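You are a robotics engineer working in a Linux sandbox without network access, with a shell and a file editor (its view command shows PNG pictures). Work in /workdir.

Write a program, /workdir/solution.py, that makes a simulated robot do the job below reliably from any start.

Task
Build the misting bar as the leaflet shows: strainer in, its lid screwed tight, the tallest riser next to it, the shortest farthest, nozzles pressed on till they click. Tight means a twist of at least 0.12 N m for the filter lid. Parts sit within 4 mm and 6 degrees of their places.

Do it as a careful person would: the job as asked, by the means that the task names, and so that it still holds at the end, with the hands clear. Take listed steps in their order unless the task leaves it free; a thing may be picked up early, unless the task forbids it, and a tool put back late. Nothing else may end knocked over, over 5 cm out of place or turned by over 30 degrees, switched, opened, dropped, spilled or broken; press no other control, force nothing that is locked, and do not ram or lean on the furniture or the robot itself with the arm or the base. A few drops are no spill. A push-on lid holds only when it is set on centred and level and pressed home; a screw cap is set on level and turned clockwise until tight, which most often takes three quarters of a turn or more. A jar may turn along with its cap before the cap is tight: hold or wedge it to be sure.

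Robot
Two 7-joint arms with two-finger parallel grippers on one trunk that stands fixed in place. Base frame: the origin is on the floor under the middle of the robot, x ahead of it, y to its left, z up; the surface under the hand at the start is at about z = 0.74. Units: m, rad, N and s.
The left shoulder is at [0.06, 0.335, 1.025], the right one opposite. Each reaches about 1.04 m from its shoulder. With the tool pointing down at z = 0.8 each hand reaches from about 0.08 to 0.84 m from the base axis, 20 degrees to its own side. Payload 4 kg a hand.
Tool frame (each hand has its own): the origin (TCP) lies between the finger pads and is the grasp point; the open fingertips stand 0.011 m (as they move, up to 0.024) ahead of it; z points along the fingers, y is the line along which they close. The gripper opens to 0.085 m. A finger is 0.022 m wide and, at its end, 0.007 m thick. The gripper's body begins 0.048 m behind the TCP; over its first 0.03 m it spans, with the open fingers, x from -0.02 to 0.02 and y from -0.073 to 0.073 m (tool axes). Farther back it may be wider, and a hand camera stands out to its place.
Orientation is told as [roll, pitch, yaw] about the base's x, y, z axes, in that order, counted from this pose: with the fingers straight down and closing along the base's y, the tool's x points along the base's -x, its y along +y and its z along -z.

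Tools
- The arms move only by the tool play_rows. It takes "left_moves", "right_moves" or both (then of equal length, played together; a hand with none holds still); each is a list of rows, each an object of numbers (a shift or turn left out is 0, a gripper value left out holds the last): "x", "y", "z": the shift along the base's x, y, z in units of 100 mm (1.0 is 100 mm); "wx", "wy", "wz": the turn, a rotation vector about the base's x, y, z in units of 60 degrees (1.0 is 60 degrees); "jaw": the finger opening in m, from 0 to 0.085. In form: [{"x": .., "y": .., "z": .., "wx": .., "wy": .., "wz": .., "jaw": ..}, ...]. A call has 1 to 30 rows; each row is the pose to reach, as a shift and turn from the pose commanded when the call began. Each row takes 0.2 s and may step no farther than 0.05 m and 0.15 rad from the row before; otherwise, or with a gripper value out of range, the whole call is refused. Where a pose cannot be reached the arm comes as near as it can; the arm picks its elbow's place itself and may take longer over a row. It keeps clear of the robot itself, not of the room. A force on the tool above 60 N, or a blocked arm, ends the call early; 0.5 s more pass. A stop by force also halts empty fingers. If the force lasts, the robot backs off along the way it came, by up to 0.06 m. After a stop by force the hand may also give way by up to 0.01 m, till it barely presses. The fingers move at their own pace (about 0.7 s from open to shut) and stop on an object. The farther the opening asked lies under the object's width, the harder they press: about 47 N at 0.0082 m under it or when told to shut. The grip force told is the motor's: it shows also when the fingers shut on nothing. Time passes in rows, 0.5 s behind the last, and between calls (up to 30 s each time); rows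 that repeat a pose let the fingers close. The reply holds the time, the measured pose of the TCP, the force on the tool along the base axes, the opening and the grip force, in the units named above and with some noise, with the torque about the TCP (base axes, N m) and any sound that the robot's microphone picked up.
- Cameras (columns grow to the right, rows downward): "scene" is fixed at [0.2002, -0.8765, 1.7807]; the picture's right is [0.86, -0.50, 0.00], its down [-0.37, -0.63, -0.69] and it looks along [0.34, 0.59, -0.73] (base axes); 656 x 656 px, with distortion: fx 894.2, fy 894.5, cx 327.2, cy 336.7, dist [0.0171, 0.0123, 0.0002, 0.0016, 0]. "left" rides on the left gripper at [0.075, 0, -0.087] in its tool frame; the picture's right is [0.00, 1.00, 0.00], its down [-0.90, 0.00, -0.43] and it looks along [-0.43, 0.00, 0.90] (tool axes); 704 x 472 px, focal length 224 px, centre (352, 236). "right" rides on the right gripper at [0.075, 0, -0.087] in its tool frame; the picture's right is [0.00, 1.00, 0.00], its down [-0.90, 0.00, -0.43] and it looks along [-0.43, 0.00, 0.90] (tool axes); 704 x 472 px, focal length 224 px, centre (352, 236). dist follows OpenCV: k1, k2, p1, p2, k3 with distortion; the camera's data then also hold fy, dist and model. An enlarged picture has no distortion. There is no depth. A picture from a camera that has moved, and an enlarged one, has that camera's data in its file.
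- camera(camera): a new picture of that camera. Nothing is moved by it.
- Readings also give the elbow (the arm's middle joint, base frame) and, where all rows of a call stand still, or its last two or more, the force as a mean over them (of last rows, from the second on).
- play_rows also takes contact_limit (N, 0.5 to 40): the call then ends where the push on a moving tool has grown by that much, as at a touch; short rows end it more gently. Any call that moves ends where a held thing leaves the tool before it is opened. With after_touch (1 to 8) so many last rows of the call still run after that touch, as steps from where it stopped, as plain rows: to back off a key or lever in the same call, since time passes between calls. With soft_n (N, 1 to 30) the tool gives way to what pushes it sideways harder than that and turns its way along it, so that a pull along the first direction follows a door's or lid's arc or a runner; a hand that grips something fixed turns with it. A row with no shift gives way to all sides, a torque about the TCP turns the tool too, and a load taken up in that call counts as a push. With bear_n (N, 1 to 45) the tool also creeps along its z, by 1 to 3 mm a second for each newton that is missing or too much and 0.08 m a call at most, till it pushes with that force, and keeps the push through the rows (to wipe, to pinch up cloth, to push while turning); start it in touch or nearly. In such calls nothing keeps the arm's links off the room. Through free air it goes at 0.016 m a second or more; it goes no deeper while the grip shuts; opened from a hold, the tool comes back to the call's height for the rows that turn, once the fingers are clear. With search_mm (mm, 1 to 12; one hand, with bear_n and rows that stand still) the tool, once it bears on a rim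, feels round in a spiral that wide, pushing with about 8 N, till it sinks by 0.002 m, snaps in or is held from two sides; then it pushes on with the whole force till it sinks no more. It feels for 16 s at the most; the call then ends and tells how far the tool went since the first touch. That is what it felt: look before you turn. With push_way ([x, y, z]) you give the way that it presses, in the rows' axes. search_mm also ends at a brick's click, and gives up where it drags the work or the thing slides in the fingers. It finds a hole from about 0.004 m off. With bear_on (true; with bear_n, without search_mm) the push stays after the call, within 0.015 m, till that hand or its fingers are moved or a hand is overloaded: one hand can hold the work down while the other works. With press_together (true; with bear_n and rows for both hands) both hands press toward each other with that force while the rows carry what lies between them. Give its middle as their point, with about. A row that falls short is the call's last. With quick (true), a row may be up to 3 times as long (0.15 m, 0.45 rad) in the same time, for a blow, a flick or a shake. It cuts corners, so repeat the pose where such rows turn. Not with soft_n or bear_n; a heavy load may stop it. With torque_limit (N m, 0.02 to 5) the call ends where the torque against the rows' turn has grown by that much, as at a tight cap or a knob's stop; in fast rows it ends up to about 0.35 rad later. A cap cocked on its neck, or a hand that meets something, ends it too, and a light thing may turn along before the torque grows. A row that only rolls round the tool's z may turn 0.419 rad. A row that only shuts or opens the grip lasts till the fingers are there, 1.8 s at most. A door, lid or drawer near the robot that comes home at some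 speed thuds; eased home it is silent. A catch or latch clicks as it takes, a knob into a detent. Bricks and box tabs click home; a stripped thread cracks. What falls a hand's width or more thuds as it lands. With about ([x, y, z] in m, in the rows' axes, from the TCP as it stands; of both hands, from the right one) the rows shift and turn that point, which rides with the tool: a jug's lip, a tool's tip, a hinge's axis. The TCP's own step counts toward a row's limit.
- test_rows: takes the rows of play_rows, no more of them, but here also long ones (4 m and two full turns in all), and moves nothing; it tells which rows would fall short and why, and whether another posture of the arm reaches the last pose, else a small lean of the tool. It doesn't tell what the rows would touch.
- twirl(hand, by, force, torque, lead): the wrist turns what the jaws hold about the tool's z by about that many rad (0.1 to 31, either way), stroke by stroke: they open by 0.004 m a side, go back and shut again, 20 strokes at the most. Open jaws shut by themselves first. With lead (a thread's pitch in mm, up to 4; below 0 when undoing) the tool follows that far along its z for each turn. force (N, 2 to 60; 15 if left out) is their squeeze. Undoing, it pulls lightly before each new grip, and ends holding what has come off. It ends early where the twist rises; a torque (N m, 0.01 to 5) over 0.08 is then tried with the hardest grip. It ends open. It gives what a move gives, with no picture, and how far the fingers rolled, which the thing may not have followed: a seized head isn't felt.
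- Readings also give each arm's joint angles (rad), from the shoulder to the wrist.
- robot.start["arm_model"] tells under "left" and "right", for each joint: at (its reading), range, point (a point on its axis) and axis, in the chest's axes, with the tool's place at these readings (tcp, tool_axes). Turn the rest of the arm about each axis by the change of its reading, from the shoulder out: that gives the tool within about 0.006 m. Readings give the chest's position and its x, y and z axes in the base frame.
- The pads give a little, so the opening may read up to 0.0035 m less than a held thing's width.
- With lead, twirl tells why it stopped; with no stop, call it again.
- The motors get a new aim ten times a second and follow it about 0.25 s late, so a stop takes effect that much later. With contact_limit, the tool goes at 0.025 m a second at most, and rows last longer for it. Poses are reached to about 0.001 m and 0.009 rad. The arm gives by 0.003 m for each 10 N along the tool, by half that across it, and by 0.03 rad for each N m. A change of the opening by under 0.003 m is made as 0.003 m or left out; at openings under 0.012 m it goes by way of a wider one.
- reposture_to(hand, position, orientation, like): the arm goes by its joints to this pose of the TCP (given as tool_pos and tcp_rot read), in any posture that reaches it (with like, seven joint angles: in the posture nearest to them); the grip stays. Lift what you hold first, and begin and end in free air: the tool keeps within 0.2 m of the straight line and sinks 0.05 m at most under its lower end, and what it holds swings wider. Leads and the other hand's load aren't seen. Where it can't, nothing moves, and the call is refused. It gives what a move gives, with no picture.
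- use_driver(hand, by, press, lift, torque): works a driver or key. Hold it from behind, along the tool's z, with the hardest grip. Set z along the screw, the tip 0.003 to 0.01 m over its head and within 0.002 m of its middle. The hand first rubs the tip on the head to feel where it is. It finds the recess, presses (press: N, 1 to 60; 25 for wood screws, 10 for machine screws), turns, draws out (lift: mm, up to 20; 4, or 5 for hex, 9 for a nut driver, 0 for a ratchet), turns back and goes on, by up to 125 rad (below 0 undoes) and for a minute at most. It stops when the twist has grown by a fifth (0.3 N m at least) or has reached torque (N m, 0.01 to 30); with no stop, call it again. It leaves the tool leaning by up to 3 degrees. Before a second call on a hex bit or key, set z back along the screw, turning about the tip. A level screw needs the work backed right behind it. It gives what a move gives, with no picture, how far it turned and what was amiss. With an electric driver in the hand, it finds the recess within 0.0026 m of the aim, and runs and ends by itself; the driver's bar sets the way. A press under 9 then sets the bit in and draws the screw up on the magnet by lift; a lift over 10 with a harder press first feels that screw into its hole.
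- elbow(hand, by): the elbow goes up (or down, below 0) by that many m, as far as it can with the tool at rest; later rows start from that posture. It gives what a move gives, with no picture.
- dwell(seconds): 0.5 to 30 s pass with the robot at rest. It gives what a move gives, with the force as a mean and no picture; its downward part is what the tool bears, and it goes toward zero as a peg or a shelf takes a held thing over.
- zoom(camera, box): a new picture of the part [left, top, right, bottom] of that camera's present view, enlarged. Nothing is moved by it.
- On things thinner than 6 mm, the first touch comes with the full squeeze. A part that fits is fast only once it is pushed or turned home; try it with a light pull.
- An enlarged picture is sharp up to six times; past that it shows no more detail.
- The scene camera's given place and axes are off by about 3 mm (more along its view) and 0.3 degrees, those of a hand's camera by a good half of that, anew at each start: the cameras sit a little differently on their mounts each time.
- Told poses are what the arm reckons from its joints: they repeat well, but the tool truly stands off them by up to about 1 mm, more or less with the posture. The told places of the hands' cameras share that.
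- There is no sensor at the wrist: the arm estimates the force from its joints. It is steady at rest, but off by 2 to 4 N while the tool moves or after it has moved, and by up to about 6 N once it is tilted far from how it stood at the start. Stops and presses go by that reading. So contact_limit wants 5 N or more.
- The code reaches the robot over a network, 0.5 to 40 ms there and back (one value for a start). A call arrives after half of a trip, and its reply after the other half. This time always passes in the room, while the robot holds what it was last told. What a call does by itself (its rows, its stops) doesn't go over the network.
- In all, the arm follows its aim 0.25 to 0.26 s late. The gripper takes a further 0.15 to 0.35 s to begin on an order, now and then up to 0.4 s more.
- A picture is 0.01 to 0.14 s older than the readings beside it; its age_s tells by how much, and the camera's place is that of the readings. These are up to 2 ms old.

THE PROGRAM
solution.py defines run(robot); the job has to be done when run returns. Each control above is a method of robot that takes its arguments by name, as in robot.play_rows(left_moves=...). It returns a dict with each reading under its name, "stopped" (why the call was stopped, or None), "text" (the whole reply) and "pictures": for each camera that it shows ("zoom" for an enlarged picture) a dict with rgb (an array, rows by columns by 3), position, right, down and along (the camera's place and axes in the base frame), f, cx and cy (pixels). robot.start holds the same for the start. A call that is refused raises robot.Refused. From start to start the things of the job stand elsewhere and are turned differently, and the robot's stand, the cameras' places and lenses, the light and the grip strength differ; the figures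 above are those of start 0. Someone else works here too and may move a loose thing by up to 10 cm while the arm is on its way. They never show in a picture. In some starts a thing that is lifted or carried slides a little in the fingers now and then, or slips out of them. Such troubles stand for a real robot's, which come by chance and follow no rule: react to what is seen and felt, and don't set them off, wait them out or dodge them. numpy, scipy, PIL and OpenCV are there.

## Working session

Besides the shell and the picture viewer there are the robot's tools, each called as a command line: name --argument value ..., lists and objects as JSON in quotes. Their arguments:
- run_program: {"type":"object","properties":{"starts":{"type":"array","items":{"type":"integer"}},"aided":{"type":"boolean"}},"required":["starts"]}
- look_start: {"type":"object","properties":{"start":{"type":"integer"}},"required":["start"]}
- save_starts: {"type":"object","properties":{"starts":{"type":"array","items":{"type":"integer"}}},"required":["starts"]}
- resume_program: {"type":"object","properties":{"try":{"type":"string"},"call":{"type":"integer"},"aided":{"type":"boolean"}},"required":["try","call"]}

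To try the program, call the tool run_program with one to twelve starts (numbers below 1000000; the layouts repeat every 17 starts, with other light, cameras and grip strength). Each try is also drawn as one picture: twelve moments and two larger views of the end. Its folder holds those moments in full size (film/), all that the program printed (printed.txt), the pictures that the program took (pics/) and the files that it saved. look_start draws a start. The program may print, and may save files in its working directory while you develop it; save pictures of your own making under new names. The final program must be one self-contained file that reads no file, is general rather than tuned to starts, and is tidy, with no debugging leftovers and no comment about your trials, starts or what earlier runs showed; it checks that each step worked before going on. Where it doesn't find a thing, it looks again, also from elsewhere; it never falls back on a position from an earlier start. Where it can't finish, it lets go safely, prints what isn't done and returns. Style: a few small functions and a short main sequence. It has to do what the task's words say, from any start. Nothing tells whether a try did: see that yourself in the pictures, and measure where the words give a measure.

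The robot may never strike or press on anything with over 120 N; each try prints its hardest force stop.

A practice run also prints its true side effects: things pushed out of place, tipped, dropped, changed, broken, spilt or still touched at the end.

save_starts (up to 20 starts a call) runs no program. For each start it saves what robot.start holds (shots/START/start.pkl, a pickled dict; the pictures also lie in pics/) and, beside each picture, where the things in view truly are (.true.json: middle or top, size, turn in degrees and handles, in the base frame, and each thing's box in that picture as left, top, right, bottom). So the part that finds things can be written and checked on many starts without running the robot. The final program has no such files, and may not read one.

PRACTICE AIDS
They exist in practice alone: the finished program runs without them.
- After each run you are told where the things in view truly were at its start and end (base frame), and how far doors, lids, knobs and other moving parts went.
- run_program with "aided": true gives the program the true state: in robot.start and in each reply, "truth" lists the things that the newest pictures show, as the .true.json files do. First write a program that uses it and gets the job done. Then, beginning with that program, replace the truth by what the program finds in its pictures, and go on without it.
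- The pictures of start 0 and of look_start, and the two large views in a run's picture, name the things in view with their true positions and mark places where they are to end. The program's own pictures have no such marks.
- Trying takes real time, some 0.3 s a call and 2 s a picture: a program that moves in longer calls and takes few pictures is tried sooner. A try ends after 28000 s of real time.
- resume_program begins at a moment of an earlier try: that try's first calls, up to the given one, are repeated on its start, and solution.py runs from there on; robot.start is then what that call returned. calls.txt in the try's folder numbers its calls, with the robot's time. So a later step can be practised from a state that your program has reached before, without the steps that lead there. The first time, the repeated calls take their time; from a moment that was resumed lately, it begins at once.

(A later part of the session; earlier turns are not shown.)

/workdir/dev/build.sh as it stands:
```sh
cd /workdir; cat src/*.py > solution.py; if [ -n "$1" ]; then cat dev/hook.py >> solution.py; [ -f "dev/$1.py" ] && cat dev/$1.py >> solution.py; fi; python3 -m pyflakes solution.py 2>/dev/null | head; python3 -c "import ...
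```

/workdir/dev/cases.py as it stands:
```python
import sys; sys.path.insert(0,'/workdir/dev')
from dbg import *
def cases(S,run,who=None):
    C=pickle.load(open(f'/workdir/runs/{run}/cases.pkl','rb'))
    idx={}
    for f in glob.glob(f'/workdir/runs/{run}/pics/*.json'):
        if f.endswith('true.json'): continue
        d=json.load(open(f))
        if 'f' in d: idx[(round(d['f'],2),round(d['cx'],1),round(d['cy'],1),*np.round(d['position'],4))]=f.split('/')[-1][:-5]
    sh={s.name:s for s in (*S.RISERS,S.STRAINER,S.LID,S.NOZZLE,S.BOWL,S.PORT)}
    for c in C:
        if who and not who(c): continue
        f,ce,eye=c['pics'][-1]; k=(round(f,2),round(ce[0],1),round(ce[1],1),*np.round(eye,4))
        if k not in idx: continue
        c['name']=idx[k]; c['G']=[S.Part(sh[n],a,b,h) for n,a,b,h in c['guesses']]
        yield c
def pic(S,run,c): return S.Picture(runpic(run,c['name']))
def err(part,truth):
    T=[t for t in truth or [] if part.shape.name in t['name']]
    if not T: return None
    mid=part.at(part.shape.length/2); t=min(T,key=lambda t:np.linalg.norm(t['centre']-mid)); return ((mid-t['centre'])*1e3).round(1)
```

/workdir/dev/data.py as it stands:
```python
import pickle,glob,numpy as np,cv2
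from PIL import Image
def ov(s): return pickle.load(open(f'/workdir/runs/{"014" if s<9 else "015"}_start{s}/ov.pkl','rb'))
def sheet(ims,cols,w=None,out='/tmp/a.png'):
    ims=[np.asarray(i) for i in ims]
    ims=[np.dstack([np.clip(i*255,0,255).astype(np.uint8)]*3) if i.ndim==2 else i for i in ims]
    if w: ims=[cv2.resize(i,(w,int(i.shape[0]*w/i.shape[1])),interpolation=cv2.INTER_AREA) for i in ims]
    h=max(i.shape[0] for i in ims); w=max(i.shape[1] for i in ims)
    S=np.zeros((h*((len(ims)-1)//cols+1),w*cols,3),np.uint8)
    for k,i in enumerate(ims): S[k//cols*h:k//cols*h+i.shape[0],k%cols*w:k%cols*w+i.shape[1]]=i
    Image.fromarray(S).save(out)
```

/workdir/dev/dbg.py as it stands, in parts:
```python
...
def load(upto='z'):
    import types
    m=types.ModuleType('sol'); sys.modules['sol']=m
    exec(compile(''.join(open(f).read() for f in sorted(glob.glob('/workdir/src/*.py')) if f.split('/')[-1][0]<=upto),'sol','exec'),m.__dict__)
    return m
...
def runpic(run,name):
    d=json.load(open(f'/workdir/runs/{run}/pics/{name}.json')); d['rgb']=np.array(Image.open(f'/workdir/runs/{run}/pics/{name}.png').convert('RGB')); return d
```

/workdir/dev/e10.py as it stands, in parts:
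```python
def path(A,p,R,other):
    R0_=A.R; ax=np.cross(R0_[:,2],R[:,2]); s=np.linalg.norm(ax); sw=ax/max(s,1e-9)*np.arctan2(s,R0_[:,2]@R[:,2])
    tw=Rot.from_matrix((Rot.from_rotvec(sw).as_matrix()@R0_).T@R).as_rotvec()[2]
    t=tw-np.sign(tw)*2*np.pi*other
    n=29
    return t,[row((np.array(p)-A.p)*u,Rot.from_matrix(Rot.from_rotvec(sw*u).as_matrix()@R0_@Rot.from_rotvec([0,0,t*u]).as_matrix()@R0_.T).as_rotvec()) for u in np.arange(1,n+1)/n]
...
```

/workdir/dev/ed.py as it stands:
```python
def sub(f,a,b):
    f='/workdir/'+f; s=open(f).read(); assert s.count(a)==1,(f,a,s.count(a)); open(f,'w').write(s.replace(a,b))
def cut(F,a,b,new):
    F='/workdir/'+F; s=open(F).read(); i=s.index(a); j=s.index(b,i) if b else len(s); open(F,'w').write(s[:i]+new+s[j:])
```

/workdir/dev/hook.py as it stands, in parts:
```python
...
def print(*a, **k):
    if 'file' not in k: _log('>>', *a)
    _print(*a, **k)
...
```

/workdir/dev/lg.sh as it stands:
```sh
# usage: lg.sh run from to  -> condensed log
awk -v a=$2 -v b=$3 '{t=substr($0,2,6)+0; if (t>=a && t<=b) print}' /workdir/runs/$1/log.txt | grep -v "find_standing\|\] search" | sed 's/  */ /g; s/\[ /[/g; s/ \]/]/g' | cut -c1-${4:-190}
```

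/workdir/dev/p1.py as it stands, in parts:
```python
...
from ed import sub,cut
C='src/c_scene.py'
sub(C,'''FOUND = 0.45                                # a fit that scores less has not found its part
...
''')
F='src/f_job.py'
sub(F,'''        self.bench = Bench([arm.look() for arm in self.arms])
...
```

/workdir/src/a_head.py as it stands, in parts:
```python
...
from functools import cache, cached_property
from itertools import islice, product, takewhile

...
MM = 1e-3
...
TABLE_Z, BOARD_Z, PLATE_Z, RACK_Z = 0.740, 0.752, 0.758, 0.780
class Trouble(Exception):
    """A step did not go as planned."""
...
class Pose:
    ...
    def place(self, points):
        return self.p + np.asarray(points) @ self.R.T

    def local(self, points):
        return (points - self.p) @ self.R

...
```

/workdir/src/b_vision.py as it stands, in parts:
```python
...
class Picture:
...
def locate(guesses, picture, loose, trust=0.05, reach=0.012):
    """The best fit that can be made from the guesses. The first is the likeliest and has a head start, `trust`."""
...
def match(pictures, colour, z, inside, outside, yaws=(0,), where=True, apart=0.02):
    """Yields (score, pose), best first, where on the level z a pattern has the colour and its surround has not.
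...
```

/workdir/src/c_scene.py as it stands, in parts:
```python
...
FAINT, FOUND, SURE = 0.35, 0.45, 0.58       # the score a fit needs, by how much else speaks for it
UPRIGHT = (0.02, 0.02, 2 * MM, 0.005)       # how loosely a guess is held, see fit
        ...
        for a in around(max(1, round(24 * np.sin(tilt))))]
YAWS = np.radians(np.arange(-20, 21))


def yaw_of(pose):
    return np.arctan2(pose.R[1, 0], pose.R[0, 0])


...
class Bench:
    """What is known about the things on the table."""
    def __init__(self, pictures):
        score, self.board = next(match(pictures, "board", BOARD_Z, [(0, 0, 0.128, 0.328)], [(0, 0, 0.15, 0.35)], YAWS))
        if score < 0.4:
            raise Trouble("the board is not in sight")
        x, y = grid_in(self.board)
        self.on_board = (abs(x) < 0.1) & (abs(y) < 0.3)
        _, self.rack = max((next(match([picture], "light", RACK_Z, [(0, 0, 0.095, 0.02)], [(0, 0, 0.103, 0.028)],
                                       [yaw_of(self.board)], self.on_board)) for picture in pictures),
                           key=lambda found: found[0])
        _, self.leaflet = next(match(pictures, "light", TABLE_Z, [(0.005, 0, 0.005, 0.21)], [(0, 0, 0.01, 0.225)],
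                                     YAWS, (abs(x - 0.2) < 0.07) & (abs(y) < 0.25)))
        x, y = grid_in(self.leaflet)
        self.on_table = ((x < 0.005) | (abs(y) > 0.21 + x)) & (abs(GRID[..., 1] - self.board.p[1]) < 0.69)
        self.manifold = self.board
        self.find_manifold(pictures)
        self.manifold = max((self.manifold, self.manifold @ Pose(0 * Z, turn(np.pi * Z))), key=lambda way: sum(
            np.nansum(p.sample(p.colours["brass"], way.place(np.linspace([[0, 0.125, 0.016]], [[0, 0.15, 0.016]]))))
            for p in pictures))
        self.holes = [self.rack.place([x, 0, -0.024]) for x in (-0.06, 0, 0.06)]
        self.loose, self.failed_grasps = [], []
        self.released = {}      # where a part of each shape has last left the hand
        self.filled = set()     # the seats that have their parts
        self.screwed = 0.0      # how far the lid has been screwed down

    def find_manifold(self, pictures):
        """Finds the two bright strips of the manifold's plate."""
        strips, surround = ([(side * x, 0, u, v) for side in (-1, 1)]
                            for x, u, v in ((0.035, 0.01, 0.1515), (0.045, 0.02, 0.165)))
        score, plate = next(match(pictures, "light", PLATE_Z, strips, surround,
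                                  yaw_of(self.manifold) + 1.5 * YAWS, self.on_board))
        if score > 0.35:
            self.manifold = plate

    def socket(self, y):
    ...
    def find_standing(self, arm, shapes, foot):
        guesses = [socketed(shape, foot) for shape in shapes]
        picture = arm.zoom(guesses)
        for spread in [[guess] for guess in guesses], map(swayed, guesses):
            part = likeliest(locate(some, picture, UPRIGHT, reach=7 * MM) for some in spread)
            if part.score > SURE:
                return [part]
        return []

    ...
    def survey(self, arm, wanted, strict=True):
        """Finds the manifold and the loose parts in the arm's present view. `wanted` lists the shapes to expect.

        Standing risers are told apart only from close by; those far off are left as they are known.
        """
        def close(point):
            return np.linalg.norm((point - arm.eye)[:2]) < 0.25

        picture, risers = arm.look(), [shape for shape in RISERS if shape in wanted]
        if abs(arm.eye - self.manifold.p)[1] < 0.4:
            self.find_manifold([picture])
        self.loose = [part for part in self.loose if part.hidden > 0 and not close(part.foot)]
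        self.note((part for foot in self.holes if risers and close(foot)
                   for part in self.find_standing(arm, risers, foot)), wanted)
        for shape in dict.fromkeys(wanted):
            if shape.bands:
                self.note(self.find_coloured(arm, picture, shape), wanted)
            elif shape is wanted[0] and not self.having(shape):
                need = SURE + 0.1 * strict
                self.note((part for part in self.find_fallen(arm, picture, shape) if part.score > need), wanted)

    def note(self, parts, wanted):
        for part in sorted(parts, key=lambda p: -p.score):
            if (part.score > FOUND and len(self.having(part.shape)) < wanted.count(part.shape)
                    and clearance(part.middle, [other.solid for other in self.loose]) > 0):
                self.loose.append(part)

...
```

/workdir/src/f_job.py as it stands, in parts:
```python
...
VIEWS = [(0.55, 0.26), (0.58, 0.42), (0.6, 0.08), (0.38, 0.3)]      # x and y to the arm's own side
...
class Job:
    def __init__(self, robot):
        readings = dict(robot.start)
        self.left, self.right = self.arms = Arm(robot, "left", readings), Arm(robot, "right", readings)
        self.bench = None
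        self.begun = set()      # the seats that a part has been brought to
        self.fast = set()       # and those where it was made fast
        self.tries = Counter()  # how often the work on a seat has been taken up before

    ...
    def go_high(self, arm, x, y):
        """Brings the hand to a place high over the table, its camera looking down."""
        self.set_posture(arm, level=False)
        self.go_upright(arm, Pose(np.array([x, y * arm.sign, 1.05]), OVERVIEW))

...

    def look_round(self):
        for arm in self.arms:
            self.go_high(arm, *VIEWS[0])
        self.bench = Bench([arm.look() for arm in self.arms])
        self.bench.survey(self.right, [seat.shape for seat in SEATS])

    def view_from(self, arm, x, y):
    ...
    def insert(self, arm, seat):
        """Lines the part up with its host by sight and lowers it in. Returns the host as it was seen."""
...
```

```bash
cd /workdir && sh dev/lg.sh 044_start73 361 392 170; echo; sh dev/lg.sh 044_start79 443 475 170; echo;  sh dev/lg.sh 044_start79 542 575 170; grep -E " (361|365|367|368|369)\.[0-9] s" runs/044_start73/calls.txt;  grep -E " (443|447|449|450|451)\.[0-9] s" runs/044_start79/calls.txt
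```

```text
[361.3] fit#69 look_at nozzle 0.76 foot [638.4 -178.5 761.9] tilt 90.0 err [-2.3 0.3 -0.1] tilt 90
[365.3] feel short 1.1 lat [0.1 0.1] F [0. 0.2 0.9] 
[369.2] >> Trying again: the fingers missed the nozzle
[369.2] inspect
[374.4] sits short riser in its port True 0.77 [630.5 -15.2 794.] err [-0.5 0.5 5.] tilt 0
[374.4] sits medium riser in its port True 0.75 [630.4 50.6 793.2] err [0.2 1.3 4.2] tilt 0
[374.4] sits tall riser in its port False 0.00 [630. 117.5 789.] err [0. 4.5 0.] tilt 0
[374.4] sits lid on the bowl True 0.54 [630. 192.7 818.3] err [-0.1 -1.2 6.1] tilt 0
[383.0] sits tall riser in its port True 0.74 [629.7 112.5 791.1] err [0. 0.1 2.1] tilt 0
[383.0] install nozzle on the tall riser
[390.5] fit#75 look_at nozzle 0.84 foot [589.5 -202.9 761.9] tilt 90.0 err [-1.5 2.4 -1.1] tilt 86
[390.5] fit#76 look_at nozzle 0.72 foot [569. -221. 761.9] tilt 90.0 err [-2. 1.7 -0.1] tilt 90
[390.5] fit#77 look_at nozzle 0.72 foot [700.6 -189.7 752.] tilt 0.0 err [-0.4 2.3 0.] tilt 0

[443.5] fit#75 look_at nozzle 0.75 foot [649.1 -265.4 761.9] tilt 90.0 err [0.3 -0.3 -0.1] tilt 90
[447.5] feel short 0.6 lat [-0.1 -0.3] F [1.7 -2.1 3.1] 
[451.1] >> Trying again: the fingers missed the nozzle
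[451.1] inspect
[458.3] sits nozzle on the tall riser True 0.77 [677.2 8.6 926.] err [-3.8 -4.6 7.] tilt 0
[458.3] sits short riser in its port True 0.75 [678.9 -115.6 791.4] err [-2.1 0.3 2.4] tilt 0
[458.3] sits medium riser in its port True 0.78 [678.7 -50.7 792.3] err [-2.3 -0.1 3.2] tilt 0
[458.3] sits lid on the bowl True 0.48 [677.7 94.4 814.4] err [-3. 0.5 2.1] tilt 0
[458.3] install nozzle on the medium riser
[458.3] fit#80 look_at nozzle 0.72 foot [744.2 -342.3 749.9] tilt 90.0 err [-1.8 -0.4 -0.1] tilt 90
[458.3] fit#81 look_at nozzle 0.72 foot [705. -295.2 761.8] tilt 90.0 err [-1.8 0.8 -1.2] tilt 90
[468.5] fit#82 look_at nozzle 0.70 foot [706.2 -297.4 761.8] tilt 90.0 err [-0.7 -1.5 -1.2] tilt 90
[472.5] feel short 1.0 lat [0.1 0.2] F [0.3 -1.2 1.9] 

[542.9] fit#90 look_at nozzle 0.73 foot [745.3 -340.5 749.9] tilt 90.0 err [-0.6 1.2 -0.1] tilt 90
[547.4] feel short 6.8 lat [0.6 0.2] F [1.1 -1.4 1.] stop
[549.1] >> Trying again: the fingers missed the nozzle
[549.1] inspect
[554.6] sits nozzle on the medium riser True 0.78 [676.9 -55. 896.6] err [-4. -3.1 7.6] tilt 0
[554.6] sits nozzle on the tall riser True 0.77 [677.2 8.7 926.2] err [-3.8 -4.5 7.2] tilt 0
[554.6] sits short riser in its port True 0.73 [679. -115.6 791.7] err [-2. 0.4 2.7] tilt 0
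[554.6] sits lid on the bowl True 0.46 [677.9 94.9 814.2] err [-2.7 1. 2.] tilt 0
[554.6] install nozzle on the short riser
[554.6] fit#95 look_at nozzle 0.72 foot [744.3 -342. 749.9] tilt 90.0 err [-1.6 -0.2 -0.1] tilt 90
[565.8] fit#96 look_at nozzle 0.77 foot [743.8 -344.4 749.9] tilt 90.0 err [-2.1 -2.5 -0.1] tilt 90
[570.0] feel short 0.9 lat [0. 0.5] F [0.8 -0.5 1.6] 
[573.0] took right p [730.1 -349.5 804.] q -0.08 1.10 -0.13 0.81 0.12 1.24 1.63 F [1.6 -1.1 -1.1] gap 27.9 gf 38.1 elb [434. -364. 1215.] opening 44.0 tool tilt 0 beta -1
[573.0] set_down right
232 361.3 s play_rows
233 361.4 s zoom
234 361.6 s test_rows
236 365.3 s play_rows
238 367.9 s play_rows
239 369.2 s play_rows
240 369.3 s test_rows
287 443.5 s play_rows
288 443.6 s zoom
289 443.9 s test_rows
291 447.5 s play_rows
293 450.0 s play_rows
294 451.1 s play_rows
295 451.2 s test_rows
```

```bash
cd /workdir && cat runs/02[2-9]*/printed.txt runs/03[2567]*/printed.txt runs/04[2-4]*/printed.txt | grep "Trying again" | sed 's/in row [0-9]*//' | cut -c1-110 | sort | uniq -c | sort -rn | head -24
cat > dev/t_first.py <<'E'
import sys; sys.path.insert(0,'/workdir/dev')
from dbg import *
import os
S=load()
m=S.match
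for run in sorted(glob.glob('/workdir/runs/04[234]_start*')):
    r=run.split('/')[-1]
    names=[f.split('/')[-1][:-4] for f in sorted(glob.glob(run+'/pics/*.png'))]
    L=[n for n in names if n.endswith('left')][2]; R=[n for n in names if n.endswith('right')][2]
    sc=[]
    def M(*a,**k):
        for s,p in m(*a,**k):
            sc.append(round(float(s),2)); yield s,p
    S.match=M
    b=S.Bench([S.Picture(runpic(r,L)),S.Picture(runpic(r,R))])
    print(r,L,R,sc)
E
python3 dev/t_first.py
```

```text
     32 Trying again: no nozzle is in sight
     24 Trying again: the right arm stopped: stopped  (right hand): the held thing left the tool; the commanded pose i
     18 Trying again: no medium riser is in sight
     13 Trying again: no tall riser is in sight
     10 Trying again: no hand can get at the nozzle
      8 Trying again: no short riser is in sight
      7 Trying again: no strainer is in sight
      6 Trying again: the tall riser is no longer where it was
      6 Trying again: the port is not where it was
      6 Trying again: no hand can get at the tall riser
      4 Trying again: the nozzle is no longer where it was
      4 Trying again: the left arm stopped: stopped  (left hand): the held thing left the tool; the commanded pose is 
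      3 Trying again: the tall riser is not where it was
      3 Trying again: the medium riser is not where it was
      3 Trying again: the fingers missed the nozzle
      2 Trying again: the strainer is no longer where it was
      2 Trying again: the right arm fell short
      2 Trying again: the nozzle is not to be seen in its seat
      2 Trying again: the nozzle cannot be made out in the hand
      1 Trying again: the tall riser is not to be seen in its seat
      1 Trying again: the tall riser does not go in
      1 Trying again: the strainer is not to be seen in its seat
      1 Trying again: the right arm is blocked
      1 Trying again: the nozzle has slipped out
042_start35 007_left 008_right [0.66, 0.43, 0.64, 0.39, 0.89]
042_start36 007_left 008_right [0.72, 0.35, 0.31, 0.32, 0.7]
042_start43 007_left 008_right [0.68, 0.38, 0.6, 0.42, 0.92]
042_start44 007_left 008_right [0.68, 0.33, 0.55, 0.34, 0.82]
042_start45 007_left 008_right [0.69, 0.38, 0.52, 0.32, 0.77]
042_start48 007_left 008_right [0.72, 0.48, 0.43, 0.41, 0.93]
043_start51 007_left 008_right [0.68, 0.45, 0.77, 0.46, 0.94]
043_start53 007_left 008_right [0.69, 0.37, 0.43, 0.31, 0.78]
043_start58 007_left 008_right [0.7, 0.43, 0.53, 0.42, 0.89]
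043_start63 007_left 008_right [0.73, 0.42, 0.57, 0.4, 0.92]
044_start69 007_left 008_right [0.57, 0.35, 0.59, 0.41, 0.78]
044_start71 007_left 008_right [0.67, 0.45, 0.51, 0.34, 0.74]
044_start72 007_left 008_right [0.71, 0.38, 0.48, 0.34, 0.81]
044_start73 007_left 008_right [0.7, 0.38, 0.44, 0.42, 0.94]
044_start74 007_left 008_right [0.68, 0.42, 0.64, 0.43, 0.9]
044_start76 007_left 008_right [0.73, 0.37, 0.52, 0.36, 0.82]
044_start77 007_left 008_right [0.7, 0.39, 0.6, 0.4, 0.93]
044_start78 007_left 008_right [0.67, 0.42, 0.61, 0.37, 0.84]
044_start79 007_left 008_right [0.67, 0.39, 0.53, 0.4, 0.87]
044_start81 007_left 008_right [0.68, 0.34, 0.46, 0.32, 0.81]
044_start82 007_left 008_right [0.72, 0.44, 0.51, 0.39, 0.9]
044_start83 007_left 008_right [0.67, 0.42, 0.67, 0.35, 0.84]
```

```bash
cd /workdir && cat > dev/t_first.py <<'E'
import sys; sys.path.insert(0,'/workdir/dev')
from dbg import *
import itertools
S=load()
for run in sorted(glob.glob('/workdir/runs/04[234]_start*')+glob.glob('/workdir/runs/03[2567]_start*')):
    r=run.split('/')[-1]
    names=[f.split('/')[-1][:-4] for f in sorted(glob.glob(run+'/pics/*.png'))]
    L=[n for n in names if n.endswith('left')][2]; R=[n for n in names if n.endswith('right')][2]
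    P=[S.Picture(runpic(r,L)),S.Picture(runpic(r,R))]
    b=S.Bench(P); out=[]
    for p in P:
        ms=list(itertools.islice(S.match([p],"light",S.RACK_Z,[(0,0,.095,.02)],[(0,0,.103,.028)],[S.yaw_of(b.board)],b.on_board,apart=.03),2))
        out.append(' '.join('%.2f(%d,%d)'%(s,*(b.board.local(q.p)[:2]*1e3)) for s,q in ms))
    print(r[:3],r[9:],' | '.join(out))
E
python3 dev/t_first.py | awk '{printf "%s\n",$0}' | cut -c1-100 | awk 'NR%1==0' | head -44
```

```text
032 12 0.33(10,-214) 0.23(-20,-214) | 0.52(8,-214) 0.42(-22,-214)
032 13 0.37(10,-214) 0.26(-20,-216) | 0.57(12,-216) 0.46(-18,-216)
032 17 0.39(12,-218) 0.29(-18,-218) | 0.69(10,-216) 0.54(-20,-216)
032 21 0.31(10,-210) 0.26(-20,-212) | 0.49(8,-218) 0.39(-22,-218)
032 23 0.50(6,-210) 0.36(-24,-210) | 0.62(12,-216) 0.49(-18,-216)
032 8 0.44(14,-218) 0.31(-16,-218) | 0.52(8,-216) 0.41(-22,-216)
035 1 0.43(10,-216) 0.32(-20,-216) | 0.61(10,-216) 0.49(-20,-216)
035 13 0.37(10,-216) 0.26(-20,-216) | 0.56(12,-216) 0.45(-18,-216)
035 14 0.43(12,-216) 0.30(-18,-216) | 0.45(8,-212) 0.34(-22,-212)
035 5 0.40(10,-220) 0.28(-20,-220) | 0.37(8,-226) 0.26(-22,-216)
036 1 0.43(10,-216) 0.32(-20,-216) | 0.61(10,-216) 0.49(-20,-216)
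036 14 0.44(10,-216) 0.30(-20,-216) | 0.46(8,-212) 0.35(-22,-212)Traceback (most recent call last):
  File "/workdir/dev/t_first.py", line 8, in <module>
    L=[n for n in names if n.endswith('left')][2]; R=[n for n in names if n.endswith('right')][2]
      ~~~~~~~~~~~~~~~~~~~~~~~~~~~~~~~~~~~~~~~~^^^
IndexError: list index out of range
```

```bash
cd /workdir && sed -i "s/    L=\[n for/    if len(names)<20: continue\n    L=[n for/; s/,apart=.03),2))/,apart=.03),1))/" dev/t_first.py && sed -i "s/03\[2567\]/03[79]/" dev/t_first.py && python3 dev/t_first.py | paste - - | cut -c1-130
```

```text
037 11 0.39(10,-218) | 0.45(6,-216)	037 15 0.41(8,-216) | 0.65(8,-216)
037 16 0.38(10,-220) | 0.47(6,-216)	037 18 0.38(8,-216) | 0.55(10,-216)
037 2 0.41(8,-214) | 0.51(10,-214)	037 8 0.44(14,-218) | 0.52(6,-216)
039 11 0.39(10,-218) | 0.45(6,-216)	039 15 0.40(8,-216) | 0.65(8,-216)
039 2 0.41(8,-214) | 0.51(10,-214)	039 8 0.44(14,-218) | 0.52(6,-216)
042 35 0.43(8,-220) | 0.64(10,-216)	042 36 0.35(10,-212) | 0.31(10,-214)
042 43 0.38(8,-210) | 0.60(8,-216)	042 44 0.33(10,-220) | 0.55(10,-216)
042 45 0.38(10,-218) | 0.52(8,-216)	042 48 0.48(8,-212) | 0.43(10,-218)
043 51 0.45(10,-218) | 0.77(10,-216)	043 53 0.37(8,-210) | 0.43(14,-214)
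043 58 0.43(6,-214) | 0.53(12,-218)	043 63 0.42(10,-218) | 0.57(8,-214)
044 69 0.35(20,-228) | 0.59(8,-216)	044 71 0.45(12,-218) | 0.51(8,-216)
044 72 0.38(10,-214) | 0.48(10,-218)	044 73 0.38(10,-218) | 0.44(10,-212)
044 74 0.42(8,-222) | 0.64(10,-216)	044 76 0.37(10,-216) | 0.52(10,-214)
044 77 0.39(10,-214) | 0.60(8,-216)	044 78 0.42(8,-218) | 0.61(10,-216)
044 79 0.39(14,-218) | 0.53(10,-216)	044 81 0.34(12,-214) | 0.46(10,-216)
044 82 0.44(10,-214) | 0.51(12,-216)	044 83 0.42(10,-218) | 0.67(8,-216)
```

```bash
cd /workdir && grep -c find_rack src/c_scene.py; python3 - <<'E'
import sys; sys.path.insert(0,'/workdir/dev')
from ed import *
sub('src/c_scene.py','''        _, self.rack = max((next(match([picture], "light", RACK_Z, [(0, 0, 0.095, 0.02)], [(0, 0, 0.103, 0.028)],
                                       [yaw_of(self.board)], self.on_board)) for picture in pictures),
                           key=lambda found: found[0])
''','')
sub('src/c_scene.py','''        self.manifold = self.board
        self.find_manifold(pictures)
''','''        self.manifold, self.rack, self.rack_score = self.board, None, 0.2
        if not (self.find_manifold(pictures) and self.find_rack(pictures)):
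            raise Trouble("the manifold or the rack is not in sight")
''')
sub('src/c_scene.py','''        self.holes = [self.rack.place([x, 0, -0.024]) for x in (-0.06, 0, 0.06)]
''','')
sub('src/c_scene.py','''        if score > 0.35:
            self.manifold = plate
''','''        if score > FAINT:
            self.manifold = plate
        return score > FAINT

    def find_rack(self, pictures):
        """Finds the bright top of the risers' rack. It is fixed to the board, so the clearest sight of it is kept."""
        for picture in pictures:
            score, top = next(match([picture], "light", RACK_Z, [(0, 0, 0.095, 0.02)], [(0, 0, 0.103, 0.028)],
                                    [yaw_of(self.board)], self.on_board))
            if score > self.rack_score:
                self.rack, self.rack_score = top, score
        return self.rack is not None
''')
sub('src/c_scene.py','''            self.find_manifold([picture])
        self.loose = [part for part in self.loose if part.hidden > 0 and not close(part.foot)]
        self.note((part for foot in self.holes if risers and close(foot)
''','''            self.find_manifold([picture])
        if close(self.rack.p):
            self.find_rack([picture])
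        self.loose = [part for part in self.loose if part.hidden > 0 and not close(part.foot)]
        self.note((part for foot in self.rack.place(HOLES) if risers and close(foot)
''')
sub('src/c_scene.py','''YAWS = np.radians(np.arange(-20, 21))
''','''YAWS = np.radians(np.arange(-20, 21))
HOLES = [(x, 0, -0.024) for x in (-0.06, 0, 0.06)]      # their bottoms, from the middle of the rack's top
''')
sub('src/f_job.py','''    def look_round(self):
        for arm in self.arms:
            self.go_high(arm, *VIEWS[0])
''','''    def look_round(self):
        """Finds the things on the table with both cameras. Each call looks from another place."""
        x, y = next(self.outlooks)
        for arm in self.arms:
            self.go_high(arm, x, max(y, 0.26))
''')
sub('src/f_job.py','''        self.bench = None
''','''        self.bench, self.outlooks = None, cycle(VIEWS)
''')
sub('src/a_head.py','from itertools import islice, product, takewhile','from itertools import cycle, islice, product, takewhile')
E
grep -n "holes" src/*.py dev/hook.py dev/drop*.py; awk 'length>120 {print FILENAME": "FNR}' src/*.py
cat > dev/t_rack.py <<'E'
import sys; sys.path.insert(0,'/workdir/dev')
from dbg import *
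S=load()
for run in sorted(glob.glob('/workdir/runs/044_start*')+glob.glob('/workdir/runs/039_start*')+glob.glob('/workdir/runs/030_start*')):
    r=run.split('/')[-1]
    names=[f.split('/')[-1][:-4] for f in sorted(glob.glob(run+'/pics/*.png'))]
    L=[n for n in names if n.endswith('left')]; R=[n for n in names if n.endswith('right')]
    b=S.Bench([S.Picture(runpic(r,L[2])),S.Picture(runpic(r,R[2]))]); out=[]
    for n in [R[2]]+sorted(L[3:]+R[3:]):
        p=S.Picture(runpic(r,n))
        if np.linalg.norm((b.rack.p-p.eye)[:2])<.25:
            b.find_rack([p]); t='%.2f(%d,%d)'%(b.rack_score,*(b.board.local(b.rack.p)[:2]*1e3).round())
            if t not in out: out.append(t)
    print(r,' '.join(out))
E
python3 dev/t_rack.py
```

```text
0
030_start0 0.65(10,-214) 0.68(10,-214)
030_start1 0.61(10,-216) 0.68(10,-216)
030_start10 0.61(6,-214) 0.62(6,-214) 0.63(6,-214) 0.68(8,-214) 0.73(6,-214) 0.74(8,-214)
030_start15 0.65(8,-216) 0.66(8,-216) 0.70(8,-216)
030_start3 0.54(10,-216) 0.55(10,-216) 0.56(10,-216) 0.59(10,-216) 0.63(10,-216) 0.66(10,-214) 0.68(10,-216)
030_start7 0.49(6,-214) 0.56(6,-214)
039_start11 0.45(6,-216) 0.46(8,-216) 0.46(6,-216) 0.56(8,-214) 0.57(8,-214)
039_start15 0.65(8,-216) 0.66(8,-216) 0.67(8,-216) 0.68(8,-216) 0.69(8,-216) 0.70(8,-216) 0.71(8,-216)
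039_start2 0.51(10,-214) 0.53(10,-214) 0.60(10,-214) 0.63(10,-214) 0.65(10,-216)
039_start8 0.52(6,-216) 0.57(8,-216) 0.59(8,-216) 0.61(8,-216) 0.63(8,-216)
044_start69 0.59(8,-216) 0.60(8,-216) 0.63(8,-216) 0.70(8,-216)
044_start71 0.51(8,-216) 0.54(10,-216) 0.59(10,-214)
044_start72 0.48(10,-218) 0.49(10,-218) 0.54(10,-218) 0.57(12,-218) 0.60(12,-220)
044_start73 0.44(10,-212) 0.47(10,-222) 0.50(10,-222)
044_start74 0.64(10,-216) 0.68(10,-216) 0.68(12,-216) 0.70(10,-216) 0.71(10,-216)
044_start76 0.52(10,-214) 0.56(10,-214) 0.58(12,-214) 0.61(10,-214) 0.63(12,-214)
044_start77 0.60(8,-216) 0.64(8,-216) 0.68(8,-216) 0.70(8,-216)
044_start78 0.61(10,-216) 0.68(10,-216) 0.68(12,-216)
044_start79 0.53(10,-216) 0.54(10,-216) 0.56(10,-216) 0.57(10,-216) 0.61(10,-216) 0.64(10,-216)
044_start81 0.46(10,-216) 0.47(10,-216) 0.48(12,-216) 0.52(10,-216) 0.54(12,-214) 0.59(12,-216)
044_start82 0.51(12,-216) 0.54(12,-216) 0.58(14,-216) 0.60(12,-216) 0.60(14,-216)
044_start83 0.67(8,-216) 0.70(8,-216) 0.70(10,-216) 0.72(10,-216)
```

```bash
cd /workdir && cat > dev/t_stand.py <<'E'
import sys; sys.path.insert(0,'/workdir/dev')
from cases import *
import collections
S=load()
res=collections.Counter(); loc=S.locate
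for run in ['044_start%d'%s for s in (69,71,73,76,77,82,83)]+['042_start36']:
    seen=set()
    for c in cases(S,run,lambda c:c['k'].get('reach')==0.007 and len(c['guesses'])==1):
        if c['name'] in seen or len(seen)>=6: continue
        seen.add(c['name']); P=pic(S,run,c); foot=c['G'][0].foot
        T=[t for t in c['truth'] if 'riser' in t['name'] and np.linalg.norm((t['centre']-foot)[:2])<.015]
        class A:
            def zoom(s,g): return P
        for dy in (-7,0,7):
            for reach in (7,11):
                S.locate=lambda g,p,l,**k: loc(g,p,l,reach=reach*1e-3)
                got=S.Bench.find_standing(None,A(),S.RISERS,foot+[0,dy*1e-3,0])
                ok=(not T and not got) or (T and got and got[0].shape.name==T[0]['name'] and np.linalg.norm((got[0].foot-T[0]['centre'])[:2])<.006)
                res[dy,reach,'ok' if ok else 'miss' if not got else 'wrong']+=1
for k in sorted(res): print(k,res[k])
E
time python3 dev/t_stand.py
```

```text
(-7, 7, 'miss') 8
(-7, 7, 'ok') 40
(-7, 11, 'ok') 48
(0, 7, 'ok') 48
(0, 11, 'ok') 48
(7, 7, 'miss') 6
(7, 7, 'ok') 42
(7, 11, 'ok') 48
real	1m30.667s
user	1m28.985s
sys	0m3.467s
```

```bash
cd /workdir && sed -i 's/for dy in (-7,0,7)/for dy in (-10,0,10)/; s/for reach in (7,11)/for reach in (12,)/' dev/t_stand.py && python3 dev/t_stand.py && python3 - <<'E'
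import sys; sys.path.insert(0,'/workdir/dev')
from ed import *
sub('src/c_scene.py','locate(some, picture, UPRIGHT, reach=7 * MM)','locate(some, picture, UPRIGHT)')
E
sh dev/build.sh dbg
```

```text
(-10, 12, 'ok') 48
(0, 12, 'ok') 48
(10, 12, 'ok') 48
1589 solution.py
```

run_program --starts '[85,86,87,90,92,93,94,95,96,98,100,101]' --aided true

```text
start 85: the program ran to its end; ended at 622 s after 397 calls; force stops 0; side effects: none; picture: runs/045_start85/film.png
truly, at the start (base frame, m): strainer middle [0.568, 0.234, 0.778], turned -95.0 degrees; tall riser middle [0.63, -0.267, 0.827], turned -90.0 degrees; medium riser middle [0.69, -0.267, 0.812], turned -90.0 degrees; short riser middle [0.57, -0.267, 0.797], turned -90.0 degrees; filter lid middle [0.748, 0.211, 0.769], turned -97.0 degrees; mist nozzle middle [0.559, -0.342, 0.762], turned 116.0 degrees; mist nozzle middle [0.645, -0.319, 0.762], turned -79.0 degrees; mist nozzle middle [0.685, -0.408, 0.75], turned -82.0 degrees; green potting board middle [0.62, -0.052, 0.76], turned -90.0 degrees; mist manifold middle [0.63, -0.05, 0.789], turned -90.0 degrees
truly, at the end (base frame, m): strainer middle [0.629, 0.044, 0.815], turned -82.0 degrees; tall riser middle [0.629, -0.036, 0.86], turned -67.0 degrees; medium riser middle [0.63, -0.102, 0.845], turned -56.0 degrees; short riser middle [0.63, -0.166, 0.83], turned -69.0 degrees; filter lid middle [0.63, 0.044, 0.829], turned -113.0 degrees; mist nozzle middle [0.63, -0.102, 0.904], turned -68.0 degrees; mist nozzle middle [0.629, -0.036, 0.933], turned 169.0 degrees; mist nozzle middle [0.63, -0.166, 0.873], turned -123.0 degrees
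The misting bar is built.

start 86: the program ran to its end; ended at 669 s after 464 calls; force stops 0; side effects: none; picture: runs/045_start86/film.png
truly, at the start (base frame, m): strainer middle [0.503, 0.223, 0.755], turned -95.0 degrees; tall riser middle [0.68, -0.217, 0.827], turned -90.0 degrees; medium riser middle [0.74, -0.217, 0.812], turned -90.0 degrees; short riser middle [0.62, -0.217, 0.797], turned -90.0 degrees; filter lid middle [0.728, 0.301, 0.769], turned 51.0 degrees; mist nozzle middle [0.584, -0.264, 0.762], turned 47.0 degrees; mist nozzle middle [0.685, -0.312, 0.762], turned 16.0 degrees; mist nozzle middle [0.728, -0.279, 0.762], turned 49.0 degrees; mist manifold middle [0.68, -0.001, 0.789], turned -90.0 degrees; green potting board middle [0.67, -0.002, 0.76], turned -90.0 degrees
truly, at the end (base frame, m): strainer middle [0.681, 0.094, 0.815], turned 20.0 degrees; tall riser middle [0.681, 0.013, 0.86], turned -71.0 degrees; medium riser middle [0.681, -0.052, 0.845], turned -78.0 degrees; short riser middle [0.682, -0.117, 0.83], turned -81.0 degrees; filter lid middle [0.681, 0.093, 0.829], turned 38.0 degrees; mist nozzle middle [0.681, -0.052, 0.903], turned -166.0 degrees; mist nozzle middle [0.681, 0.013, 0.933], turned -161.0 degrees; mist nozzle middle [0.682, -0.117, 0.873], turned -105.0 degrees
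Trying again: the fingers missed the filter lid
The misting bar is built.

start 87: the program ran to its end; ended at 664 s after 465 calls; force stops 0; side effects: none; picture: runs/045_start87/film.png
truly, at the start (base frame, m): strainer middle [0.579, 0.22, 0.778], turned -58.0 degrees; tall riser middle [0.68, -0.117, 0.827], turned -90.0 degrees; medium riser middle [0.74, -0.117, 0.812], turned -90.0 degrees; short riser middle [0.62, -0.117, 0.797], turned -90.0 degrees; filter lid middle [0.73, 0.333, 0.769], turned -90.0 degrees; mist nozzle middle [0.658, -0.154, 0.762], turned -103.0 degrees; mist nozzle middle [0.712, -0.157, 0.762], turned -5.0 degrees; mist nozzle middle [0.766, -0.165, 0.762], turned 120.0 degrees; mist manifold middle [0.68, 0.1, 0.789], turned -90.0 degrees; green potting board middle [0.67, 0.098, 0.76], turned -90.0 degrees
truly, at the end (base frame, m): tall riser middle [0.681, 0.114, 0.86], turned -68.0 degrees; medium riser middle [0.68, 0.049, 0.845], turned -75.0 degrees; short riser middle [0.681, -0.016, 0.83], turned -81.0 degrees; filter lid middle [0.68, 0.194, 0.829], turned -99.0 degrees; mist nozzle middle [0.68, 0.049, 0.903], turned 92.0 degrees; mist nozzle middle [0.681, 0.114, 0.933], turned -142.0 degrees; mist nozzle middle [0.681, -0.016, 0.873], turned -93.0 degrees
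The misting bar is built.

start 90: the program ran to its end; ended at 561 s after 396 calls; force stops 0; side effects: none; picture: runs/045_start90/film.png
truly, at the start (base frame, m): strainer middle [0.564, 0.309, 0.778], turned -112.0 degrees; tall riser middle [0.63, -0.117, 0.827], turned -90.0 degrees; medium riser middle [0.69, -0.117, 0.812], turned -90.0 degrees; short riser middle [0.57, -0.117, 0.797], turned -90.0 degrees; filter lid middle [0.706, 0.332, 0.769], turned 46.0 degrees; mist nozzle middle [0.558, -0.216, 0.762], turned 141.0 degrees; mist nozzle middle [0.651, -0.171, 0.762], turned 29.0 degrees; mist nozzle middle [0.7, -0.192, 0.766], turned -90.0 degrees; mist manifold middle [0.63, 0.099, 0.789], turned -90.0 degrees; green potting board middle [0.62, 0.098, 0.76], turned -90.0 degrees
truly, at the end (base frame, m): tall riser middle [0.631, 0.114, 0.86], turned -71.0 degrees; medium riser middle [0.631, 0.048, 0.845], turned -79.0 degrees; short riser middle [0.631, -0.016, 0.83], turned -83.0 degrees; filter lid middle [0.631, 0.194, 0.829], turned 40.0 degrees; mist nozzle middle [0.631, -0.016, 0.873], turned 176.0 degrees; mist nozzle middle [0.631, 0.114, 0.933], turned -148.0 degrees; mist nozzle middle [0.631, 0.048, 0.903], turned -72.0 degrees
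The misting bar is built.

start 92: the program ran to its end; ended at 661 s after 460 calls; force stops 0; side effects: none; picture: runs/045_start92/film.png
truly, at the start (base frame, m): strainer middle [0.516, 0.221, 0.778], turned 121.0 degrees; tall riser middle [0.63, -0.167, 0.827], turned -90.0 degrees; medium riser middle [0.69, -0.167, 0.812], turned -90.0 degrees; short riser middle [0.57, -0.167, 0.797], turned -90.0 degrees; filter lid middle [0.707, 0.287, 0.769], turned -26.0 degrees; mist nozzle middle [0.595, -0.209, 0.762], turned -163.0 degrees; mist nozzle middle [0.655, -0.259, 0.762], turned -35.0 degrees; mist nozzle middle [0.791, -0.272, 0.75], turned -46.0 degrees; mist manifold middle [0.63, 0.049, 0.789], turned -90.0 degrees; green potting board middle [0.62, 0.048, 0.76], turned -90.0 degrees
truly, at the end (base frame, m): strainer middle [0.63, 0.144, 0.815], turned 116.0 degrees; tall riser middle [0.63, 0.063, 0.86], turned -75.0 degrees; medium riser middle [0.63, -0.002, 0.845], turned -74.0 degrees; short riser middle [0.63, -0.067, 0.83], turned -67.0 degrees; filter lid middle [0.63, 0.143, 0.829], turned -41.0 degrees; mist nozzle middle [0.63, -0.002, 0.903], turned 164.0 degrees; mist nozzle middle [0.63, 0.063, 0.933], turned 175.0 degrees; mist nozzle middle [0.63, -0.067, 0.873], turned 122.0 degrees
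The misting bar is built.

start 93: the program ran to its end; ended at 625 s after 434 calls; force stops 0; side effects: none; picture: runs/045_start93/film.png
truly, at the start (base frame, m): strainer middle [0.578, 0.222, 0.778], turned 63.0 degrees; tall riser middle [0.68, -0.217, 0.827], turned -90.0 degrees; medium riser middle [0.74, -0.217, 0.812], turned -90.0 degrees; short riser middle [0.62, -0.217, 0.797], turned -90.0 degrees; filter lid middle [0.772, 0.283, 0.769], turned -99.0 degrees; mist nozzle middle [0.657, -0.312, 0.762], turned 11.0 degrees; mist nozzle middle [0.68, -0.251, 0.762], turned 4.0 degrees; mist nozzle middle [0.752, -0.324, 0.762], turned -34.0 degrees; mist manifold middle [0.68, -0.001, 0.789], turned -90.0 degrees; green potting board middle [0.67, -0.002, 0.76], turned -90.0 degrees
truly, at the end (base frame, m): strainer middle [0.681, 0.093, 0.815], turned 57.0 degrees; tall riser middle [0.682, 0.013, 0.86], turned -73.0 degrees; medium riser middle [0.682, -0.052, 0.845], turned -80.0 degrees; short riser middle [0.682, -0.117, 0.83], turned -80.0 degrees; filter lid middle [0.681, 0.093, 0.829], turned -118.0 degrees; mist nozzle middle [0.682, 0.013, 0.933], turned 172.0 degrees; mist nozzle middle [0.683, -0.117, 0.873], turned -132.0 degrees; mist nozzle middle [0.682, -0.052, 0.903], turned -148.0 degrees
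The misting bar is built.

start 94: the program ran to its end; ended at 576 s after 417 calls; force stops 0; side effects: none; picture: runs/045_start94/film.png
truly, at the start (base frame, m): strainer middle [0.585, 0.156, 0.778], turned -29.0 degrees; tall riser middle [0.68, -0.217, 0.827], turned -90.0 degrees; medium riser middle [0.74, -0.217, 0.812], turned -90.0 degrees; short riser middle [0.62, -0.217, 0.797], turned -90.0 degrees; filter lid middle [0.705, 0.337, 0.767], turned 166.0 degrees; mist nozzle middle [0.56, -0.229, 0.763], turned 105.0 degrees; mist nozzle middle [0.69, -0.292, 0.766], turned -90.0 degrees; mist nozzle middle [0.771, -0.309, 0.763], turned -11.0 degrees; green potting board middle [0.67, -0.002, 0.76], turned -90.0 degrees; mist manifold middle [0.68, 0.0, 0.789], turned -90.0 degrees
truly, at the end (base frame, m): strainer middle [0.681, 0.093, 0.815], turned -32.0 degrees; tall riser middle [0.681, 0.013, 0.86], turned -72.0 degrees; medium riser middle [0.681, -0.051, 0.845], turned -82.0 degrees; short riser middle [0.681, -0.116, 0.83], turned -83.0 degrees; filter lid middle [0.681, 0.094, 0.829], turned 128.0 degrees; mist nozzle middle [0.681, 0.013, 0.933], turned 165.0 degrees; mist nozzle middle [0.681, -0.051, 0.903], turned -74.0 degrees; mist nozzle middle [0.681, -0.116, 0.873], turned -110.0 degrees
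The misting bar is built.

start 95: the program ran to its end; ended at 636 s after 432 calls; force stops 0; side effects: none; picture: runs/045_start95/film.png
truly, at the start (base frame, m): strainer middle [0.613, 0.233, 0.778], turned -109.0 degrees; tall riser middle [0.68, -0.217, 0.827], turned -90.0 degrees; medium riser middle [0.74, -0.217, 0.812], turned -90.0 degrees; short riser middle [0.62, -0.217, 0.797], turned -90.0 degrees; filter lid middle [0.733, 0.31, 0.769], turned 149.0 degrees; mist nozzle middle [0.596, -0.263, 0.762], turned -131.0 degrees; mist nozzle middle [0.692, -0.31, 0.762], turned 51.0 degrees; mist nozzle middle [0.786, -0.284, 0.762], turned 50.0 degrees; mist manifold middle [0.68, 0.0, 0.789], turned -90.0 degrees
truly, at the end (base frame, m): strainer middle [0.681, 0.094, 0.815], turned -1.0 degrees; tall riser middle [0.681, 0.014, 0.86], turned -71.0 degrees; medium riser middle [0.681, -0.051, 0.845], turned -81.0 degrees; short riser middle [0.682, -0.116, 0.83], turned -84.0 degrees; filter lid middle [0.681, 0.094, 0.829], turned 124.0 degrees; mist nozzle middle [0.682, -0.116, 0.873], turned -141.0 degrees; mist nozzle middle [0.681, 0.014, 0.933], turned -151.0 degrees; mist nozzle middle [0.681, -0.051, 0.903], turned -149.0 degrees
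Trying again: the fingers missed the strainer
The misting bar is built.

start 96: the program ran to its end; ended at 659 s after 459 calls; force stops 0; side effects: none; picture: runs/045_start96/film.png
truly, at the start (base frame, m): strainer middle [0.65, 0.249, 0.778], turned -175.0 degrees; tall riser middle [0.68, -0.217, 0.827], turned -90.0 degrees; medium riser middle [0.74, -0.217, 0.812], turned -90.0 degrees; short riser middle [0.62, -0.217, 0.797], turned -90.0 degrees; filter lid middle [0.782, 0.293, 0.769], turned -69.0 degrees; mist nozzle middle [0.637, -0.274, 0.762], turned -51.0 degrees; mist nozzle middle [0.629, -0.379, 0.751], turned -144.0 degrees; mist nozzle middle [0.732, -0.343, 0.75], turned -83.0 degrees; mist manifold middle [0.68, 0.0, 0.789], turned -90.0 degrees
truly, at the end (base frame, m): strainer middle [0.68, 0.094, 0.815], turned -180.0 degrees; tall riser middle [0.681, 0.014, 0.86], turned -71.0 degrees; medium riser middle [0.681, -0.051, 0.845], turned -78.0 degrees; short riser middle [0.681, -0.116, 0.83], turned -82.0 degrees; filter lid middle [0.681, 0.094, 0.829], turned -87.0 degrees; mist nozzle middle [0.681, -0.051, 0.903], turned -141.0 degrees; mist nozzle middle [0.681, 0.014, 0.933], turned -139.0 degrees; mist nozzle middle [0.681, -0.116, 0.873], turned -140.0 degrees
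The misting bar is built.

start 98: the program ran to its end; ended at 746 s after 511 calls; force stops 0; side effects: none; picture: runs/045_start98/film.png
truly, at the start (base frame, m): strainer middle [0.664, 0.252, 0.778], turned -169.0 degrees; tall riser middle [0.68, -0.217, 0.827], turned -90.0 degrees; medium riser middle [0.74, -0.217, 0.812], turned -90.0 degrees; short riser middle [0.62, -0.217, 0.797], turned -90.0 degrees; filter lid middle [0.783, 0.287, 0.769], turned -124.0 degrees; mist nozzle middle [0.662, -0.314, 0.762], turned -73.0 degrees; mist nozzle middle [0.714, -0.277, 0.762], turned -105.0 degrees; mist nozzle middle [0.788, -0.368, 0.75], turned -70.0 degrees
truly, at the end (base frame, m): tall riser middle [0.681, 0.014, 0.86], turned -70.0 degrees; medium riser middle [0.682, -0.051, 0.845], turned -80.0 degrees; short riser middle [0.682, -0.116, 0.83], turned -83.0 degrees; filter lid middle [0.681, 0.094, 0.829], turned -138.0 degrees; mist nozzle middle [0.681, 0.014, 0.933], turned 114.0 degrees; mist nozzle middle [0.682, -0.051, 0.903], turned 0.0 degrees
Trying again: the right arm stopped: stopped in row 14 (right hand): the held thing left the tool; the commanded pose is now the measured one
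Trying again: the nozzle cannot be made out in the hand
Trying again: the right arm stopped: stopped (right hand): the held thing left the tool; the commanded pose is now the measured one
The misting bar is built.

start 100: the program ran to its end; ended at 661 s after 452 calls; force stops 0; side effects: none; picture: runs/045_start100/film.png
truly, at the start (base frame, m): strainer middle [0.587, 0.225, 0.778], turned -173.0 degrees; tall riser middle [0.63, -0.267, 0.827], turned -90.0 degrees; medium riser middle [0.69, -0.267, 0.812], turned -90.0 degrees; short riser middle [0.57, -0.267, 0.797], turned -90.0 degrees; filter lid middle [0.678, 0.25, 0.769], turned 28.0 degrees; mist nozzle middle [0.56, -0.373, 0.762], turned -174.0 degrees; mist nozzle middle [0.665, -0.417, 0.75], turned -74.0 degrees; mist nozzle middle [0.771, -0.311, 0.75], turned 3.0 degrees
truly, at the end (base frame, m): strainer middle [0.632, 0.044, 0.815], turned -172.0 degrees; tall riser middle [0.631, -0.037, 0.86], turned -67.0 degrees; medium riser middle [0.631, -0.102, 0.845], turned -65.0 degrees; short riser middle [0.632, -0.167, 0.83], turned -56.0 degrees; filter lid middle [0.631, 0.043, 0.829], turned 1.0 degrees; mist nozzle middle [0.631, -0.102, 0.903], turned -68.0 degrees; mist nozzle middle [0.631, -0.037, 0.934], turned -91.0 degrees; mist nozzle middle [0.632, -0.166, 0.873], turned 23.0 degrees
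The misting bar is built.

start 101: the program ran to its end; ended at 655 s after 451 calls; force stops 0; side effects: none; picture: runs/045_start101/film.png
truly, at the start (base frame, m): strainer middle [0.552, 0.201, 0.778], turned -139.0 degrees; tall riser middle [0.68, -0.217, 0.827], turned -90.0 degrees; medium riser middle [0.74, -0.217, 0.812], turned -90.0 degrees; short riser middle [0.62, -0.217, 0.797], turned -90.0 degrees; filter lid middle [0.71, 0.273, 0.769], turned -62.0 degrees; mist nozzle middle [0.638, -0.261, 0.762], turned -53.0 degrees; mist nozzle middle [0.682, -0.272, 0.762], turned 146.0 degrees; mist nozzle middle [0.798, -0.275, 0.762], turned 3.0 degrees; green potting board middle [0.67, -0.002, 0.76], turned -90.0 degrees; mist manifold middle [0.68, -0.001, 0.789], turned -90.0 degrees
truly, at the end (base frame, m): strainer middle [0.681, 0.093, 0.815], turned -143.0 degrees; tall riser middle [0.681, 0.013, 0.86], turned -72.0 degrees; medium riser middle [0.681, -0.052, 0.845], turned -78.0 degrees; short riser middle [0.682, -0.117, 0.83], turned -80.0 degrees; filter lid middle [0.681, 0.093, 0.829], turned -73.0 degrees; mist nozzle middle [0.681, -0.052, 0.903], turned -180.0 degrees; mist nozzle middle [0.681, 0.013, 0.933], turned -158.0 degrees; mist nozzle middle [0.682, -0.117, 0.873], turned -114.0 degrees
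The misting bar is built.
```

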